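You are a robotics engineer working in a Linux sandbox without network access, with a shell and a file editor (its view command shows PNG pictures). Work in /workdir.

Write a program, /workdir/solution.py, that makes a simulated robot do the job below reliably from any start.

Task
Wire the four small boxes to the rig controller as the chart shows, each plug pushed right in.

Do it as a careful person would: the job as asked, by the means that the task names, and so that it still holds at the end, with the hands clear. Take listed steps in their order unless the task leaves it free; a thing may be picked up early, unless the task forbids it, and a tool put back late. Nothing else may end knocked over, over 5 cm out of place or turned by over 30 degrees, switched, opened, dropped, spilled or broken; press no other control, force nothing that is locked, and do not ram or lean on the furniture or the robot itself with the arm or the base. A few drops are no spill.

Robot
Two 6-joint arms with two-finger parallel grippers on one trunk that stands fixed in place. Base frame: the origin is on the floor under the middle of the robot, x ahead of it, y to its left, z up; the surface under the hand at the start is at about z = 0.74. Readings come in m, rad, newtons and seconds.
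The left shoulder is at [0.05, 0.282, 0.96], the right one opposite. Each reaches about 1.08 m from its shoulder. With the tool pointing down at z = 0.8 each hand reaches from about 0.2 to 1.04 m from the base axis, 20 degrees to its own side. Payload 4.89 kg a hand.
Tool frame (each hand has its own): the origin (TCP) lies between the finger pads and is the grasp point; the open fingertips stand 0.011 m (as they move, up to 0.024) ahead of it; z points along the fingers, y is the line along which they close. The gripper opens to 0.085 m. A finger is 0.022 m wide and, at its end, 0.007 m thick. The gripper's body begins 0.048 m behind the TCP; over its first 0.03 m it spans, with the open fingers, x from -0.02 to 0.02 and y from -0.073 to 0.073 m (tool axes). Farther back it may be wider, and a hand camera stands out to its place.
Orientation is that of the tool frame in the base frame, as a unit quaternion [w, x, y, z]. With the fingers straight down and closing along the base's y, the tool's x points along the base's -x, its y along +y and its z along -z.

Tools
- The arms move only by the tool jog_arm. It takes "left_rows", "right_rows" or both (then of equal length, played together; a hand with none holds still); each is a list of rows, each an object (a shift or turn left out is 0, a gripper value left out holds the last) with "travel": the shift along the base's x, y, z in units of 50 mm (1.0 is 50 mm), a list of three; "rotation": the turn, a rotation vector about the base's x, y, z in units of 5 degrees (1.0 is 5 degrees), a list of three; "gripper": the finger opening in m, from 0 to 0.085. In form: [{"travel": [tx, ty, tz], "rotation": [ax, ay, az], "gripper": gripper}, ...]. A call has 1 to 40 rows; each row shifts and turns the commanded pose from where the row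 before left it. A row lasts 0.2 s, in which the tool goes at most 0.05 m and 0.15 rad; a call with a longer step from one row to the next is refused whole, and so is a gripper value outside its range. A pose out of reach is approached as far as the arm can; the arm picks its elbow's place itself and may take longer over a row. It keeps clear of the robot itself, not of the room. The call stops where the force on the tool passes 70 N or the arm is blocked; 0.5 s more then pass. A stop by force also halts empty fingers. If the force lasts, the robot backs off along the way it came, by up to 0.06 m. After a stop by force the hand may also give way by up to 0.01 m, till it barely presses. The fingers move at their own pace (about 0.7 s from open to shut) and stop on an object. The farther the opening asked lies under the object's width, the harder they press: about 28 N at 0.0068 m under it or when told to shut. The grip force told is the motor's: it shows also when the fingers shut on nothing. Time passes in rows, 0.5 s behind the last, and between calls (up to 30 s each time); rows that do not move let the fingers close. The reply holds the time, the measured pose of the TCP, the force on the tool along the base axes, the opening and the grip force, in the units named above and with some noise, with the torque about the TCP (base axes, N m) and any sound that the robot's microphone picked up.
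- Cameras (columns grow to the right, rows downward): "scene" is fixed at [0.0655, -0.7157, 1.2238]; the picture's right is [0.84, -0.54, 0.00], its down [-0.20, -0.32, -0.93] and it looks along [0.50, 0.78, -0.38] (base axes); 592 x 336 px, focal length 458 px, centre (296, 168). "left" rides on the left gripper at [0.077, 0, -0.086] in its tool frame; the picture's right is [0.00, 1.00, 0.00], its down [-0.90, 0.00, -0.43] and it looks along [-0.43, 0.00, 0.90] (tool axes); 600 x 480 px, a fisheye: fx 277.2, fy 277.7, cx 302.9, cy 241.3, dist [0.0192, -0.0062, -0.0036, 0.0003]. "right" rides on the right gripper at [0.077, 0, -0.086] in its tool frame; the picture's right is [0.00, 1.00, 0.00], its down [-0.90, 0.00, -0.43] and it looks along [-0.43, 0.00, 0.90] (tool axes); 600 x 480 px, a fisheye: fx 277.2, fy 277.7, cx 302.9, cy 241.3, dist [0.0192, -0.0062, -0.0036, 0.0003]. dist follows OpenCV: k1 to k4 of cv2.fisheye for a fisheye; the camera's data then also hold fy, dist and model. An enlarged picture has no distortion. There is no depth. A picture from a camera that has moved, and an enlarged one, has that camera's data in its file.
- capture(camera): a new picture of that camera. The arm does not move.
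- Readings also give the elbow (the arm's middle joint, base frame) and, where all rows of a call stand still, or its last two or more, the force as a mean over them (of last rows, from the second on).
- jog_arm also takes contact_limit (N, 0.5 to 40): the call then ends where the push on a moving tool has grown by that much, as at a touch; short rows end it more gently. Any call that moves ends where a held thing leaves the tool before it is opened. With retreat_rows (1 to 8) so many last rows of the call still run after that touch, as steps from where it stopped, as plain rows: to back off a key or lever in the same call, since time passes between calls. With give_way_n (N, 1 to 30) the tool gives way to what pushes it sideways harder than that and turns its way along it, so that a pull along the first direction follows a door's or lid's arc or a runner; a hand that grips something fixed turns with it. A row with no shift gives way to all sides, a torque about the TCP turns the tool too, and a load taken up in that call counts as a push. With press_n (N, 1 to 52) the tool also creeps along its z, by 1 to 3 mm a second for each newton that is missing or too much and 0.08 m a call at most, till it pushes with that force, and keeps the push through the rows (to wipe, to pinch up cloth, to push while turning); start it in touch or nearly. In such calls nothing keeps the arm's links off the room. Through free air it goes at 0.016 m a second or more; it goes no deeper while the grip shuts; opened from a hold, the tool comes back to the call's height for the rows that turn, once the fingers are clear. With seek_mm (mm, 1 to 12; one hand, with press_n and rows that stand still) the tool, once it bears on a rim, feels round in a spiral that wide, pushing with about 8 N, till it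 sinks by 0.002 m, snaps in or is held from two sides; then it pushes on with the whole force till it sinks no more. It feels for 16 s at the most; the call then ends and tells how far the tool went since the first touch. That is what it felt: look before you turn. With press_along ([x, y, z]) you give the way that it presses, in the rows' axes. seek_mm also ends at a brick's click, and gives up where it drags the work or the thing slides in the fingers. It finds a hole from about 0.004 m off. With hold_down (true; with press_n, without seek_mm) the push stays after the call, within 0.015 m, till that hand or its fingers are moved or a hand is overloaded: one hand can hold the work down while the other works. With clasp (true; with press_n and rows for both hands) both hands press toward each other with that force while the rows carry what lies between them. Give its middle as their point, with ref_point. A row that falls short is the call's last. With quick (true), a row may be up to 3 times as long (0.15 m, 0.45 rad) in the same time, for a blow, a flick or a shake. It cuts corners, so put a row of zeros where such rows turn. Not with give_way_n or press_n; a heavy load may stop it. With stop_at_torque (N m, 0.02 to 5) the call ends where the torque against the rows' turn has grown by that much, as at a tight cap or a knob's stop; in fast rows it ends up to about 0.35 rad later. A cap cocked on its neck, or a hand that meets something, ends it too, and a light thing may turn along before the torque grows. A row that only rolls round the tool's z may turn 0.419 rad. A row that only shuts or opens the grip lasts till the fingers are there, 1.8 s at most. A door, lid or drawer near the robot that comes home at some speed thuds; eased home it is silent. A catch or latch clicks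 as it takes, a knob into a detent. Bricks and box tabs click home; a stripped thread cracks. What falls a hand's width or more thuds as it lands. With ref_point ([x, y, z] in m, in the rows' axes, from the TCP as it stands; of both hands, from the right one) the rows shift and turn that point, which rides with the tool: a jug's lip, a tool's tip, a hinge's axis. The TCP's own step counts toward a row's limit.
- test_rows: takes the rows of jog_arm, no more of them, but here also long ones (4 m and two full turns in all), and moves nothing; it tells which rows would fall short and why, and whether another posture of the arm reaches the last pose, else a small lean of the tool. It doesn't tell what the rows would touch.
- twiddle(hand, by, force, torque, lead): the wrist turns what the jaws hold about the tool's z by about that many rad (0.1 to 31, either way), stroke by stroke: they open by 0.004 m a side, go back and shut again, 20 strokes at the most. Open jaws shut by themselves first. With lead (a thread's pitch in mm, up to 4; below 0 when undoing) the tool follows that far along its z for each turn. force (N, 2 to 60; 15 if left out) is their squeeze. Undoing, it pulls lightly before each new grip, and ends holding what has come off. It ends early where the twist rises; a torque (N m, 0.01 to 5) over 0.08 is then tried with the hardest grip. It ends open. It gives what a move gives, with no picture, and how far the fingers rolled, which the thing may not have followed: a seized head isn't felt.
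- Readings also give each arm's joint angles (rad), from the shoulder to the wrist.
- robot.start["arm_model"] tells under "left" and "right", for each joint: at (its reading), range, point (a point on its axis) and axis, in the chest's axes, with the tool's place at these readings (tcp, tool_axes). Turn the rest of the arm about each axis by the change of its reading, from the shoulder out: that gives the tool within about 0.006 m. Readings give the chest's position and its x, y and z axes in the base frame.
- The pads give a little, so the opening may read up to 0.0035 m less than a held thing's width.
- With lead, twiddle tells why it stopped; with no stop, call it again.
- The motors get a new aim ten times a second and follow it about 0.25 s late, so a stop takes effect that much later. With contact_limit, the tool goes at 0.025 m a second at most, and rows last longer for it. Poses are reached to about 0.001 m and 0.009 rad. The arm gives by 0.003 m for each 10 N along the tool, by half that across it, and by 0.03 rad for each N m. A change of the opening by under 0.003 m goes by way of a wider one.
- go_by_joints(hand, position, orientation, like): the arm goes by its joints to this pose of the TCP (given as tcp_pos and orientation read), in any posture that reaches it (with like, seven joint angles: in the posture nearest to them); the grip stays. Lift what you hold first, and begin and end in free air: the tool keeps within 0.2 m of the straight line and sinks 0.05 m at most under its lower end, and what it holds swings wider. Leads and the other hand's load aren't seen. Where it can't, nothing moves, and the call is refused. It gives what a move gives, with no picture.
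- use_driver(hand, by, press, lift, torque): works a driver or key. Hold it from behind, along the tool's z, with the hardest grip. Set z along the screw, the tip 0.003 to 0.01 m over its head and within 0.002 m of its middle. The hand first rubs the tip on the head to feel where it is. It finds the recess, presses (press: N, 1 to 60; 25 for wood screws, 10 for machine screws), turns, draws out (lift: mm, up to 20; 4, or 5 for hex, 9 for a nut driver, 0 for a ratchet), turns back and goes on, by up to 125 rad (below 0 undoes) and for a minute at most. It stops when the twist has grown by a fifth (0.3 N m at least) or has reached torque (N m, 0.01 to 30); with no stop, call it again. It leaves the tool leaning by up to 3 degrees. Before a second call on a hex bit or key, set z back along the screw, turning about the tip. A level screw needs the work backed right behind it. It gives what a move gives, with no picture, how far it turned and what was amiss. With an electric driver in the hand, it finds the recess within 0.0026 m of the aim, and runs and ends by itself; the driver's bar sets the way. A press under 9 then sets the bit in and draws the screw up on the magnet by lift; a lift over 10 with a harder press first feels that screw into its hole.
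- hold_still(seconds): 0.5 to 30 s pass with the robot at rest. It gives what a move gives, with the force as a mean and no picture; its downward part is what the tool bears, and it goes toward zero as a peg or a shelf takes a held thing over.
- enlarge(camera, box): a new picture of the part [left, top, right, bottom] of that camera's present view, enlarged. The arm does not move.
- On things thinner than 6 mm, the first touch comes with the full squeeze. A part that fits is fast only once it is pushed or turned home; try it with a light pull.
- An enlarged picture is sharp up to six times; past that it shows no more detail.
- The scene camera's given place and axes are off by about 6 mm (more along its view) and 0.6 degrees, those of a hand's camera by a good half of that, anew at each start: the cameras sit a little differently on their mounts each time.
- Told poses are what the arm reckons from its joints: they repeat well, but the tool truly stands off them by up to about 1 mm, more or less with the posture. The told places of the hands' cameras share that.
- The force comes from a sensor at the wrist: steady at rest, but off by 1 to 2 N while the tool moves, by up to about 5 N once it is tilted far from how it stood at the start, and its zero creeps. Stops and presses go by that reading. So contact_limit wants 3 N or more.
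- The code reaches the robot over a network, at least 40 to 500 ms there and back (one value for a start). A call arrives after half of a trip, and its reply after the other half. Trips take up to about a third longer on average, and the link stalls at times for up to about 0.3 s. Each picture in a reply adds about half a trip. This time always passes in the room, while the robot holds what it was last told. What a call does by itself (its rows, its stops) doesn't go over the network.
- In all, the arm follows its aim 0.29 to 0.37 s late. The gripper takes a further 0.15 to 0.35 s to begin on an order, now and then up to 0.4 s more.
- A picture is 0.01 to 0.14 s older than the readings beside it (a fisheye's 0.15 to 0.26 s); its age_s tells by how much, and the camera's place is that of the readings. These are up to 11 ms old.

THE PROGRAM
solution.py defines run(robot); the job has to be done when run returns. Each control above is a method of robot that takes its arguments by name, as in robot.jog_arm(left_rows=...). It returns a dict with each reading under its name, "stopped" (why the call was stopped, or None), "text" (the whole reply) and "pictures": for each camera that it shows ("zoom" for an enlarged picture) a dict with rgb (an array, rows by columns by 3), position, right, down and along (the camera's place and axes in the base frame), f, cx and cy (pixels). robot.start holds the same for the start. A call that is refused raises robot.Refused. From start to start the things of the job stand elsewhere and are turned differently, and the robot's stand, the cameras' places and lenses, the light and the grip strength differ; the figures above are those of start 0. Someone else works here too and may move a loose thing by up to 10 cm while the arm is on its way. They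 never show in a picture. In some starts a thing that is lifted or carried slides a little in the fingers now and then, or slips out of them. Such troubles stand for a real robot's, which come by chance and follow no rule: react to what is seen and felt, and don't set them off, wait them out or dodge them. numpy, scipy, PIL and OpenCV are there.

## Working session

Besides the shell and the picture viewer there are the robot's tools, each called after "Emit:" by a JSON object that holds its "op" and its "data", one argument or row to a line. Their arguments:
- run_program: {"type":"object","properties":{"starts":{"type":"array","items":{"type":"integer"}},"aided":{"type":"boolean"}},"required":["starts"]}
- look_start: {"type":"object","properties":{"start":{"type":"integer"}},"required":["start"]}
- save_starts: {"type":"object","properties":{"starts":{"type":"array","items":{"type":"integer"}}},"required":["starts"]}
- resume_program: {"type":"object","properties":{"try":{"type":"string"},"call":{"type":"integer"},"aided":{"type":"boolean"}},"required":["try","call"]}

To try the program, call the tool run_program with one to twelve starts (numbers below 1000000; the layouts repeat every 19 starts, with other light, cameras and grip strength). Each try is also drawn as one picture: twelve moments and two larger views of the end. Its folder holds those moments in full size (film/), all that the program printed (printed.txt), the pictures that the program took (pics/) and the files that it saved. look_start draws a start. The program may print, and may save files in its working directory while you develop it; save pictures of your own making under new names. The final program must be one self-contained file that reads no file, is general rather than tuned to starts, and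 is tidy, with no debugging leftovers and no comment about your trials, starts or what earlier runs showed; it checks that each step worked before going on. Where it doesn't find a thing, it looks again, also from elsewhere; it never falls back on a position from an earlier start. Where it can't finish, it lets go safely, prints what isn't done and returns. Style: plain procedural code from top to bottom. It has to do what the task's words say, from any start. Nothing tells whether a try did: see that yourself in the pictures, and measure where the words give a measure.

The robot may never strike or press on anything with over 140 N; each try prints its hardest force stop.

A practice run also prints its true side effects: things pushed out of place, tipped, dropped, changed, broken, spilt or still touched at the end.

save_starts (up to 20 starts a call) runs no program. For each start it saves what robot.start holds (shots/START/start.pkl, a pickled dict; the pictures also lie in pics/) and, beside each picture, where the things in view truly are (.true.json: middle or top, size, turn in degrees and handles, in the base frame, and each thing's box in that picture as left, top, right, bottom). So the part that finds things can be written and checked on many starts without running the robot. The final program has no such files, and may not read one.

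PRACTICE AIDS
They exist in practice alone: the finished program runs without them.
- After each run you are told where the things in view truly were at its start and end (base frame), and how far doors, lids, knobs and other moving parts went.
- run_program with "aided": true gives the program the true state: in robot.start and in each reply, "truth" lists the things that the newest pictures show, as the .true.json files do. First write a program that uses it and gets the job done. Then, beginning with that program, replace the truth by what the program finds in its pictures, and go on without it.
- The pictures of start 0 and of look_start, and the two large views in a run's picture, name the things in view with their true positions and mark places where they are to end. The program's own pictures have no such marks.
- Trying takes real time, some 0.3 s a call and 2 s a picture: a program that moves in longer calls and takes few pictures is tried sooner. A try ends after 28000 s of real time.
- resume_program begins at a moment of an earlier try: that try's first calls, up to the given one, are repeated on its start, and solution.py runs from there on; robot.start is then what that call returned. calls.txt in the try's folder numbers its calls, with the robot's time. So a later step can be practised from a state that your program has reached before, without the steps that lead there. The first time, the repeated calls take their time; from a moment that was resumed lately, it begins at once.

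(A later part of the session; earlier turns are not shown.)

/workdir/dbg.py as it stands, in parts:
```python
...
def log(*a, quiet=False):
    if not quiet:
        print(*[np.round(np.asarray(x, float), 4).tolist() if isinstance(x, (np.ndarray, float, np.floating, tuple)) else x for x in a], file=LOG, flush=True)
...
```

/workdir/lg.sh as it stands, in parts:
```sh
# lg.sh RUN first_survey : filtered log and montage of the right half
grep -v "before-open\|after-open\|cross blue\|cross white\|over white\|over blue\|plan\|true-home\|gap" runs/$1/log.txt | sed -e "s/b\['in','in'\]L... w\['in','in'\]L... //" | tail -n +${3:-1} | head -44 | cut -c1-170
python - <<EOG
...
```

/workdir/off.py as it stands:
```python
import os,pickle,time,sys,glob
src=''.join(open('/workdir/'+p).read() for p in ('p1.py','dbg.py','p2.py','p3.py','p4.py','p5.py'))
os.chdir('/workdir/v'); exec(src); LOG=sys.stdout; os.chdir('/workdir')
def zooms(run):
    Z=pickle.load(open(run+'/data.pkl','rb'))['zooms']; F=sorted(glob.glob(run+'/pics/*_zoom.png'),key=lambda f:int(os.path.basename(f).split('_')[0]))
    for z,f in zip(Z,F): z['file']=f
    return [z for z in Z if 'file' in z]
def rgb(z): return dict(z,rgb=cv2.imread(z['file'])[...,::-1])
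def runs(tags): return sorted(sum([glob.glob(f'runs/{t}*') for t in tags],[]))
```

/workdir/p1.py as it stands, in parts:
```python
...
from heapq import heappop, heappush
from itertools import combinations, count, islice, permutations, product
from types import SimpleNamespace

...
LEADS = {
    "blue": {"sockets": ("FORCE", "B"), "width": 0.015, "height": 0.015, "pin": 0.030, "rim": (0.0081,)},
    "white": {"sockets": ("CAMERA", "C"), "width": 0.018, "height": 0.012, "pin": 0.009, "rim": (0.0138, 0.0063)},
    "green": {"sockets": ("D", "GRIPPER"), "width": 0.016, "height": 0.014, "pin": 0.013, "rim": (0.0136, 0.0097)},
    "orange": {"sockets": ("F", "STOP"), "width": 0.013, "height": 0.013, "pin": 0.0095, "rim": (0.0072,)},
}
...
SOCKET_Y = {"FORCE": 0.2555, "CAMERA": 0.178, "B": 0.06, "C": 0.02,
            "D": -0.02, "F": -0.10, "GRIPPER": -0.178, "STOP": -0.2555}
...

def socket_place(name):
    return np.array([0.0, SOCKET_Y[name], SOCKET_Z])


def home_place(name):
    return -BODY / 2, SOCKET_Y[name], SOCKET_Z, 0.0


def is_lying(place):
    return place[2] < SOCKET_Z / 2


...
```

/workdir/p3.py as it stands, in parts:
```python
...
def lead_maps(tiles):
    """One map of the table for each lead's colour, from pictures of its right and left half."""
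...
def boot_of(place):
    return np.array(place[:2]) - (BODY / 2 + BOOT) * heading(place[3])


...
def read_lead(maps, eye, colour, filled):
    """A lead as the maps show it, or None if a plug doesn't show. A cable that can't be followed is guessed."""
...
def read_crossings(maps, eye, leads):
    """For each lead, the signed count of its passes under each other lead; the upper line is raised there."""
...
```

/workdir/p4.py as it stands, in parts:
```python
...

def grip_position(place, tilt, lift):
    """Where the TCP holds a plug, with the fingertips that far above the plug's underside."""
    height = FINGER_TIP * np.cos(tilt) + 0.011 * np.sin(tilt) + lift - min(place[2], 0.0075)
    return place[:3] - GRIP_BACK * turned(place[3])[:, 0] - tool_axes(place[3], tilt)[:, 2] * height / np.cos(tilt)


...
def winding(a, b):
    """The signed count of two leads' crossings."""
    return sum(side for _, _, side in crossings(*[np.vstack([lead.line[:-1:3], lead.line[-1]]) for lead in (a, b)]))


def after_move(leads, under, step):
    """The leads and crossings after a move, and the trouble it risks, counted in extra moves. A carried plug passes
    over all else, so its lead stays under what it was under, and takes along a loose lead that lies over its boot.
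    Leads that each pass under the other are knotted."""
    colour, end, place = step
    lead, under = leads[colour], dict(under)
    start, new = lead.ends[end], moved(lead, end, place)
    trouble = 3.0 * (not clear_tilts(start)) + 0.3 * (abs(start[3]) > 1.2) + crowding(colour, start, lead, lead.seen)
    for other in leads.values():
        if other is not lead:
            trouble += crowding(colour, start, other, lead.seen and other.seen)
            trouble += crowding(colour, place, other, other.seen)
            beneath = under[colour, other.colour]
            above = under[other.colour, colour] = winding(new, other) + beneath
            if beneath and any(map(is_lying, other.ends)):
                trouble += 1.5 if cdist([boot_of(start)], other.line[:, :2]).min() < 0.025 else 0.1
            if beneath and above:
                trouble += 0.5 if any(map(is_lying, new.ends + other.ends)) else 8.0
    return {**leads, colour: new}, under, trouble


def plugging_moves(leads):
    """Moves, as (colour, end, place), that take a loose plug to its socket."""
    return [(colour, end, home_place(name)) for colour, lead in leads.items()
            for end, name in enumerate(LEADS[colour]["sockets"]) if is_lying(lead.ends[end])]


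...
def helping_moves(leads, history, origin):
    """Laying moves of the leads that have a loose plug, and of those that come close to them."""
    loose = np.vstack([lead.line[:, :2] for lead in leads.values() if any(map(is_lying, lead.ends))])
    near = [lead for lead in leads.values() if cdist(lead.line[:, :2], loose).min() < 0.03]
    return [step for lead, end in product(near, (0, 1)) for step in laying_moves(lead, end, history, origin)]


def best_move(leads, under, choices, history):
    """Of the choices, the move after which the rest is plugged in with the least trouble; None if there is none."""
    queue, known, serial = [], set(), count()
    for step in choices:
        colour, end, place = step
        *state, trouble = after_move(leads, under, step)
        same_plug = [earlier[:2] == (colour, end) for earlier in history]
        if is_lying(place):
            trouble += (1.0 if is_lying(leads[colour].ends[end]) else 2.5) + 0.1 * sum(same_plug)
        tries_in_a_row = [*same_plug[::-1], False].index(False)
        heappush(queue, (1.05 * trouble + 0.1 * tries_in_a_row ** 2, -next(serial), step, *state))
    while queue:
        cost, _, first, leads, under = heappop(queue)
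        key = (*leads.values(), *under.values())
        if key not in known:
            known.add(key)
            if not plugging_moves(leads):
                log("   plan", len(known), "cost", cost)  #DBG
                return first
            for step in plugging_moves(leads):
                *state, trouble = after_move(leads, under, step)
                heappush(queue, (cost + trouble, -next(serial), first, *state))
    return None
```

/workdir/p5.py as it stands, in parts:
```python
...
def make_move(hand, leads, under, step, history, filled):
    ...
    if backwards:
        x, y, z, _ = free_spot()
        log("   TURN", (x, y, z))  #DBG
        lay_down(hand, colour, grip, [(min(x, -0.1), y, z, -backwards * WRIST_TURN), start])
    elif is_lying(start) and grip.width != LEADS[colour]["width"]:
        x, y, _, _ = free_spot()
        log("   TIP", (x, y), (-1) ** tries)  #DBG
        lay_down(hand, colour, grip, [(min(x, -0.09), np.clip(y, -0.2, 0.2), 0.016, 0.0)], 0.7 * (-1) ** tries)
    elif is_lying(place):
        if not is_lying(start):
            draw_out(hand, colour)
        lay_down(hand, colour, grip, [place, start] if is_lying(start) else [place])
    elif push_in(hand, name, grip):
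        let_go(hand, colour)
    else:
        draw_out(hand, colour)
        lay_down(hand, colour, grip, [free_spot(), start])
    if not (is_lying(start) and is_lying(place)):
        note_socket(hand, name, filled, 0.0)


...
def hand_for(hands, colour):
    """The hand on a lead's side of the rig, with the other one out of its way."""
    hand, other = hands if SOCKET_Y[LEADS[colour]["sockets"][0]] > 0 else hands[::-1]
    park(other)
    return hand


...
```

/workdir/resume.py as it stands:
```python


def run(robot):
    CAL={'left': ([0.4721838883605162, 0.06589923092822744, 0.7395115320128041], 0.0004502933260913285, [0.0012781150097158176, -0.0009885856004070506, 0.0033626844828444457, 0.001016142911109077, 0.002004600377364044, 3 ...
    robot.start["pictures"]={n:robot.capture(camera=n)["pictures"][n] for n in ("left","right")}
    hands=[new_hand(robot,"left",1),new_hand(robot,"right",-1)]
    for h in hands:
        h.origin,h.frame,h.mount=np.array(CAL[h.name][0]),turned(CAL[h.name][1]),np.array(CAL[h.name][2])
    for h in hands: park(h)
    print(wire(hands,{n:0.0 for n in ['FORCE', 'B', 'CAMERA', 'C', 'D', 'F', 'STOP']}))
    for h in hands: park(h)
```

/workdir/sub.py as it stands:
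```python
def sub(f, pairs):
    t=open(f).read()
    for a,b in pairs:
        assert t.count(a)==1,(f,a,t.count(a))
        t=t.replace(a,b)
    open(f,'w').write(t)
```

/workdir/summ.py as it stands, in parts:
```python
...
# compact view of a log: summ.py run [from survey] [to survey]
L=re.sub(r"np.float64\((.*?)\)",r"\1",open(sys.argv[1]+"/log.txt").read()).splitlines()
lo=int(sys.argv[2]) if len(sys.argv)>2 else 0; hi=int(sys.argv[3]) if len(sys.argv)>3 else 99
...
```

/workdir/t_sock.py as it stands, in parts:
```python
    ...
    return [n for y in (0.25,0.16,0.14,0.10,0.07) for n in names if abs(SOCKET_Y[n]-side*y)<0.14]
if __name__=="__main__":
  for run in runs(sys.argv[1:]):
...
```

```bash
cd /workdir && cat > t_rep.py <<'EOF'
# t_rep.py RUN [first last]: the present planner's choices at the states of a logged try
import sys,re,io
argv=sys.argv
exec(open('off.py').read())
def states(run):
    Z=[z for z in zooms(run) if z['who']=='survey']
    L=re.sub(r"np.float64\((.*?)\)",r"\1",open(run+'/log.txt').read()).splitlines()
    origin=np.array(eval([l for l in L if 'origin' in l][-1].split('origin')[1])); hist=[]; out=[]
    for l in L:
        w=l.split()
        if w[0]=='survey':
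            n=int(w[1]); filled=set()
            for c,t in zip(LEADS,w[3:]):
                if t!='?':
                    for e,p in enumerate(eval(t[1:t.index(']')+1])):
                        if p=='in': filled.add(LEADS[c]['sockets'][e])
        if w[0]=='MOVE':
            c,e=w[1],int(w[2]); pl=home_place(LEADS[c]['sockets'][e]) if w[3]=='in' else tuple(eval(l[l.index('['):]))
            out.append((n,Z[2*n:2*n+2],filled,list(hist),origin,(c,e,pl))); hist.append((c,e,pl))
    return out
def name(st): return st[0][0]+str(st[1])+('@%d,%d'%(st[2][0]*1000,st[2][1]*1000) if is_lying(st[2]) else '')
def choose(st):
    global LOG
    n,tiles,filled,hist,origin,step=st
    LOG=io.StringIO()
    maps,eye=lead_maps([rgb(t) for t in tiles]),tiles[0]['position']
    leads={c:l for c in LEADS if (l:=read_lead(maps,eye,c,filled))}; under=read_crossings(maps,eye,leads)
    ch=plugging_moves(leads)+helping_moves(leads,hist,origin); opts=[]
    for key in sorted({(m[0],m[1],is_lying(m[2])) for m in ch}):
        if '-a' not in argv and key[0] in('blue','white') and '-l' not in argv: continue
        LOG=io.StringIO(); b=best_move(leads,under,[m for m in ch if (m[0],m[1],is_lying(m[2]))==key],hist)
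        opts.append((float(LOG.getvalue().split()[-1]),name(b)))
    return '%d was %s | '%(n,name(step))+' '.join('%s:%.1f'%(b,c) for c,b in sorted(opts))
if __name__=='__main__':
    for st in states('runs/'+argv[1]):
        if str(st[0]) in argv[2:]: print(choose(st))
EOF
python t_rep.py 020_start1046 0 7 8 9 10 11 12 16; python - <<'EOF'
from sub import sub
sub('p4.py',[
('''            beneath = under[colour, other.colour]
            above = under[other.colour, colour] = winding(new, other) + beneath
            if beneath and any(map(is_lying, other.ends)):
                trouble += 1.5 if cdist([boot_of(start)], other.line[:, :2]).min() < 0.025 else 0.1
            if beneath and above:
                trouble += 0.5 if any(map(is_lying, new.ends + other.ends)) else 8.0
''','''            beneath = under[colour, other.colour]
            if beneath and not under[other.colour, colour] and any(map(is_lying, other.ends)):
                trouble += 1.5 if cdist([boot_of(start)], other.line[:, :2]).min() < 0.025 else 0.1
            above = under[other.colour, colour] = winding(new, other) + beneath
            if beneath and above:
                trouble += 1.5 if any(map(is_lying, new.ends + other.ends)) else 8.0
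''')])
EOF
echo; python t_rep.py 020_start1046 0 7 8 9 10 11 12 16
```

```text
0 was g1@-126,-122 | g1@-126,-122:3.1 o0@-130,-113:3.1 g0:5.2 o1:5.8 g0@-58,58:6.3 o1@-58,-264:6.8 g1:14.2 o0:15.8
7 was g0 | g0:1.2 g1:1.2 g1@-79,-156:2.1 o0:2.3 g0@-92,-34:2.5 o1:2.8 o1@-132,-274:2.9 o0@-187,-172:3.5
8 was g1@-76,-130 | g1@-76,-130:3.9 o1:5.9 o1@-194,-168:6.6 g0@-129,-30:7.6 o0@-88,-79:13.2 g1:13.4 o0:14.9
9 was g0@-98,-53 | g0@-98,-52:3.6 o1:4.5 o1@-197,-181:6.2 g1@-76,-150:8.8 o0:15.7 o0@-77,-75:15.8 g1:15.9
10 was o1 | o1:0.6 o1@-129,-221:2.2 g0@-75,-30:2.5 g0:5.6 g1@-61,-136:16.5 o0:16.7 o0@-148,-131:17.7 g1:24.3
11 was o1@-97,-200 | o1@-97,-200:7.1 g0:7.9 g0@-87,-29:9.8 o0@-156,-145:18.4 o0:19.0 g1@-55,-99:21.7 g1:23.6
12 was o1 | o1:3.5 g0@-113,-30:5.0 o1@-153,-265:5.4 g0:7.8 o0@-193,-120:16.1 g1@-125,-250:18.8 o0:19.1 g1:29.1
16 was g0@-127,-44 | g0@-127,-44:11.5 o1@-61,-253:14.1 o0@-75,-65:16.4 o0:19.0 g1:23.3 g1@-96,-190:24.9

0 was g1@-126,-122 | o0@-130,-113:1.6 g1@-126,-122:4.0 g0:6.0 g0@-58,58:7.2 o1:7.5 o1@-169,-203:8.5 g1:16.6 o0:17.2
7 was g0 | o0:0.8 o0@-181,-112:2.0 g1:2.4 g1@-79,-156:2.9 g0:3.0 o1@-147,-250:3.2 g0@-92,-34:3.3 o1:5.5
8 was g1@-76,-130 | g1@-76,-130:4.7 o1:6.8 o1@-90,-228:7.9 g0@-129,-30:9.4 o0@-88,-79:11.7 o0:13.3 g1:15.4
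9 was g0@-98,-53 | o1:4.4 g0@-98,-52:4.5 o1@-106,-223:7.0 g1@-116,-90:8.1 o0:14.1 o0@-77,-75:14.2 g1:16.4
10 was o1 | o1:0.5 o1@-129,-221:3.1 g0@-75,-30:3.4 g0:6.4 o0:15.1 g1@-61,-136:15.9 o0@-148,-131:17.0 g1:25.6
11 was o1@-97,-200 | o1@-97,-200:7.9 g0:8.7 g0@-67,-31:11.5 o0@-156,-145:16.8 o0:17.5 g1@-55,-99:22.0 g1:24.0
12 was o1 | o1:3.4 g0@-113,-30:5.9 o1@-64,-276:6.3 g0:8.6 o0@-193,-120:14.6 o0:17.6 g1@-125,-250:18.2 g1:29.2
16 was g0@-127,-44 | g0@-127,-44:13.2 o1@-61,-253:13.6 o0@-75,-65:14.9 o0:17.5 g1:22.8 g1@-96,-190:25.3
```

```bash
cd /workdir && python - <<'EOF'
from sub import sub
sub('p1.py',[('''def socket_place(name):''','''def side_of(colour):
    return 1 if SOCKET_Y[LEADS[colour]["sockets"][0]] > 0 else -1


def socket_place(name):''')])
sub('p4.py',[
('''        same_plug = [earlier[:2] == (colour, end) for earlier in history]
        if is_lying(place):
            trouble += (1.0 if is_lying(leads[colour].ends[end]) else 2.5) + 0.1 * sum(same_plug)
        tries_in_a_row = [*same_plug[::-1], False].index(False)
''','''        if is_lying(place):
            detours = sum(is_lying(earlier[2]) and side_of(earlier[0]) == side_of(colour) for earlier in history)
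            trouble += (1.0 if is_lying(leads[colour].ends[end]) else 2.5) + 0.2 * detours ** 3
        tries_in_a_row = len(list(takewhile(lambda earlier: earlier[:2] == (colour, end), history[::-1])))
'''),
('''    """Of the choices, the move after which the rest is plugged in with the least trouble; None if there is none."""
''','''    """Of the choices, the move after which the rest is plugged in with the least trouble; None if there is none.
    Detours and repeated tries get dearer each time, so that it doesn't go round in circles."""
'''),
])
sub('p1.py',[('permutations, product\n','permutations, product, takewhile\n')])
sub('p5.py',[('''hands if SOCKET_Y[LEADS[colour]["sockets"][0]] > 0 else hands[::-1]''','''hands[::side_of(colour)]''')])
EOF
python mkresume.py runs/020_start1046 0.5722 0.015 FORCE B CAMERA C D STOP >/dev/null && python build.py resume.py; grep "^survey 18" runs/020_start1046/log.txt | cut -c1-20; t=$(grep "^survey 18" runs/020_start1046/log.txt | cut -d' ' -f3); awk -v t=$t '$2>t-5 && $2<t+1' runs/020_start1046/calls.txt; python summ.py runs/020_start1057 | cut -c1-250
```

```text
1006 lines
survey 18 840.0 b['i
473 837.6 s jog_arm
474 838.7 s hold_still
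475 838.9 s enlarge
476 840.0 s hold_still
477 840.2 s enlarge

0 b[(-185,172,5),(-175,88,5)] w[(-66,156,-5),(-78,70,-10)] g[(-80,-31,0),(-80,-117,-5)] o[(-134,-73,15),(-110,-155,15)] b>w-1 o>g+1 c5.9 => g0@-148,19 o16.1
1 b[(-185,172,5),(-175,88,5)] w[(-66,156,-5),(-78,70,-10)] g[(-149,18,25),(-80,-115,-5)] o[(-132,-73,15),(-110,-155,15)] b>w-1 o>g+1 c2.7 => b1@-195,60 high o14.7
2 b[(-187,172,10),(-199,60,-5)]L299 w[(-68,156,-5),(-78,70,-10)] g[(-151,18,25),(-80,-115,-5)] o[(-134,-73,15),(-110,-155,15)] b>w-1 b>w+1 o>g+1 c1.0 => o1 o13.2 snap gap-0.25
3 b[(-185,172,10),(-197,60,-5)] w[(-68,156,-5),(-78,70,-10)] g[(-149,18,25),(-80,-115,-5)] o[(-126,-81,55),in] b>w-1 b>w+1 o>g+1 c1.3 => w0 o18.0 snap gap0.5
4 b[(-185,172,10),(-173,106,10)] w[in,(-58,68,-25)] g[(-149,18,25),(-80,-115,-5)] o[(-126,-81,55),in] b>w-1 o>g+1 c3.2 => b0 o15.2 JOGF [-0.5, 2.3, -0.9] 0.0147 ['went: [0.017, -0.0003, 0.0008]', 'stopped in row 3 (left hand): it sank and bears aga s
5 b[in,(-167,100,-60)] w[in,(-60,70,-25)] g[(-151,18,25),(-80,-115,-5)] o[(-126,-81,55),in] b>w-1 b>w+1 o>g+1 c2.2 => b1@-76,125 o15.2
6 b[in,(-76,124,-25)] w[in,(-60,70,-25)] g[(-151,18,25),(-80,-115,-5)] o[(-126,-81,55),in] b>w-1 o>g+1 c0.5 => g1 o16.1 snap gap-0.5
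7 b[in,(-76,124,-25)] w[in,(-58,70,-25)] g[(-139,12,65),in] o[(-128,-87,70),in] b>w-1 o>g+1 c0.7 => o0 o12.8 snap gap-1.0
8 b[in,(-76,124,-25)] w[in,(-58,70,-25)] g[(-139,12,65),in] o[in,in] b>w-1 o>g+1 c0.4 => g0 o16.1 snap gap-0.5
9 b[in,(-76,124,-25)] w[in,(-58,70,-25)] g[in,in] o[in,in] b>w-1 o>g+1 c0.4 => w1 o18.0 snap gap0.5
10 b[in,(-62,100,-20)] w[in,in] g[in,in] o[in,in] b>w-1 o>g+1 c0.0 => b1 o14.7 HELD [-0.8, 0.1, 1.4] 0.0 tilt 82 thick 25 JOGF [-2.4, 0.7, 1.5] 0.0147 ['went: [0.01, 0.0012, 0.0039]', 'stopped in row 3 (left hand): it sank and bears again, short17.35
11 b[in,in]L322 w[in,in] g[in,in] o[in,in] b>w-1 o>g+1 gap-0.0 gap5.25 RESEAT B o15.2 snap gap-0.25 gap0.25 gap0.75 RESEAT C o18.0 gap0.25 gap-0.5 gap-0.25 gap-0.5 gap-0.5
12 b[in,in] w[in,in] g[in,in] o[in,in] b>w-1 o>g+1 gap-0.0 gap0.25 gap0.75 RESEAT CAMERA o18.0 gap0.5 gap0.5 gap-0.75 gap-0.25 gap-0.75 gap-0.25
13 b[in,in] w[in,in] g[in,in] o[in,in] b>w-1 o>g+1 gap-0.0 gap-0.0 gap0.5 gap0.5 gap-1.0 gap-0.5 gap-1.0 gap-0.25
```

Emit:
{"op": "resume_program", "data": {
  "try": "020_start1046",
  "call": 473,
  "aided": true
}}

```text
start 1046: the program ran to its end; ended at 1307 s after 286 calls; force stops 0; side effects: none; picture: runs/021_start1046/film.png
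truly, at the start (base frame, m): blue lead middle [0.339, 0.259, 0.743]; blue plug middle [0.454, 0.245, 0.747], turned -118.0 degrees; blue plug middle [0.415, 0.171, 0.747], turned -118.0 degrees; white lead middle [0.387, 0.142, 0.743]; white plug middle [0.491, 0.121, 0.746], turned -125.0 degrees; white plug middle [0.444, 0.052, 0.746], turned -125.0 degrees; green lead middle [0.422, -0.091, 0.744]; green plug middle [0.528, -0.084, 0.747], turned -62.0 degrees; green plug middle [0.492, -0.007, 0.747], turned -63.0 degrees; orange lead middle [0.37, -0.179, 0.743]; orange plug middle [0.461, -0.233, 0.746], turned -97.0 degrees; orange plug middle [0.472, -0.148, 0.747], turned -99.0 degrees; diffuser ring middle [0.498, -0.4, 0.746], turned -90.0 degrees; wiring chart middle [0.835, -0.031, 0.873], turned -82.0 degrees; green light board middle [0.392, -0.402, 0.76], turned -90.0 degrees
truly, at the end (base frame, m): blue lead middle [0.47, 0.173, 0.765]; blue plug middle [0.567, 0.27, 0.78], turned -90.0 degrees; blue plug middle [0.567, 0.075, 0.78], turned -91.0 degrees; white lead middle [0.466, 0.114, 0.763]; white plug middle [0.556, 0.193, 0.781], turned -90.0 degrees; white plug middle [0.556, 0.035, 0.78], turned -90.0 degrees; green lead middle [0.467, -0.088, 0.763]; green plug middle [0.558, -0.163, 0.781], turned -90.0 degrees; green plug middle [0.558, -0.005, 0.78], turned -89.0 degrees; orange lead middle [0.466, -0.162, 0.761]; orange plug middle [0.556, -0.24, 0.78], turned -91.0 degrees; orange plug middle [0.557, -0.085, 0.78], turned -90.0 degrees; blue light board middle [0.392, -0.45, 0.76], turned -90.0 degrees; green light board middle [0.392, -0.402, 0.76], turned -90.0 degrees; red light board middle [0.392, -0.498, 0.76], turned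 -90.0 degrees; sensor barrel middle [0.498, -0.48, 0.761], turned -90.0 degrees
[]
```

```bash
cd /workdir && cat > mo.py <<'EOF'
import cv2,numpy as np,glob,sys
F=sorted(glob.glob('/workdir/runs/%s/s*.jpg'%sys.argv[1]))[int(sys.argv[2]):int(sys.argv[3])]
x0=350 if len(sys.argv)<5 else int(sys.argv[4])
T=[]
for f in F:
    im=cv2.imread(f)[:250,x0:x0+320]; cv2.putText(im,f[-7:-4],(3,240),0,0.7,(0,0,255),2); T.append(im)
T+=[T[0]*0]*(-len(T)%5)
cv2.imwrite('/workdir/v/m.jpg',np.vstack([np.hstack(T[i:i+5]) for i in range(0,len(T),5)]))
EOF
python summ.py runs/021_start1046 0 20 | sed -e 's/b\[in,in\] w\[in,in\] //; s/ b>w[-+]1//' | cut -c1-230; python mo.py 021_start1046 0 15
```

```text
0 g[in,(-38,-105,5)] o[(-78,-123,15),in] g>o-1 o>g-1 c12.8 => g0@-63,-37 o16.1 JOGF [0.3, -0.5, -0.6] 0.0161 ['heard: pop'] gap58.5(m0.0)
1 g[(-68,-37,10),(-38,-105,5)] o[(-78,-123,15),in] g>o-1 o>g-1 c9.0 => g0 o16.1 snap gap-0.75
2 g[in,(-38,-105,5)] o[(-78,-123,15),in] g>o-1 o>g-1 c13.2 => o1@-58,-273 o13.2 JOGF [-0.1, -0.7, -1.0] 0.0132 ['heard: pop'] touch(z26) gap58.5(m0.0)
3 g[in,(-36,-105,5)] o[(-76,-123,15),(-58,-275,-10)] g>o-1 o>g-1 c10.5 => o1 o13.2 snap gap-0.0
4 g[in,(-34,-105,5)] o[(-76,-121,15),in] g>o-1 o>g-1 c14.5 => g0@-79,-38 o16.1 JOGF [-0.5, -0.6, -1.1] 0.0161 ['heard: pop'] gap58.5(m0.0)
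5 g[(-84,-39,10),(-36,-105,0)] o[(-76,-121,10),in] g>o-1 o>g-1 c9.4 => g0 o16.1 snap gap-0.75
6 g[in,(-34,-105,0)] o[(-76,-121,15),in] g>o-1 o>g-1 c17.5 => o0 high o13.2 snap gap-0.25 {match green [-0.0495, -0.0195] 0.5112}
7 g[in,(-50,-19,170)]UNSEEN305 o[in,in] o>g+1 o>g-1 {match green [-0.0515, -0.0255] 0.5191}
8 g[in,(-52,-25,170)]UNSEEN305 o[in,in] o>g+1 o>g-1 {match green [-0.0255, -0.1115] 0.6861}
9 g[in,(-26,-111,-5)] o[in,in] g>o-1 c10.4 => o0@-76,-65 high o13.2 JOGF [-1.0, -1.1, -0.6] 0.0132 ['heard: pop'] gap58.5(m0.0)
10 g[in,(-36,-117,-10)] o[(-78,-67,40),in] g>o-1 c0.3 => g1 o16.1 HELD [-1.3, -0.5, 2.4] 1.0 tilt 81 thick 23 JOGF [-2.7, -0.2, -0.9] 0.0161 ['went: [0.0082, -0.0017, 0.003]', 'stopped in row 3 (right hand): it sank and bears  sho
11 g[in,in] o[(-78,-69,45),in] g>o-1 c0.0 => o0 o13.2 snap gap-0.5
12 g[in,in] o[in,in] g>o-1 gap-0.25 gap-0.75 gap-0.0 gap-0.25 gap-0.75 gap0.25 gap-0.5 gap0.25
```

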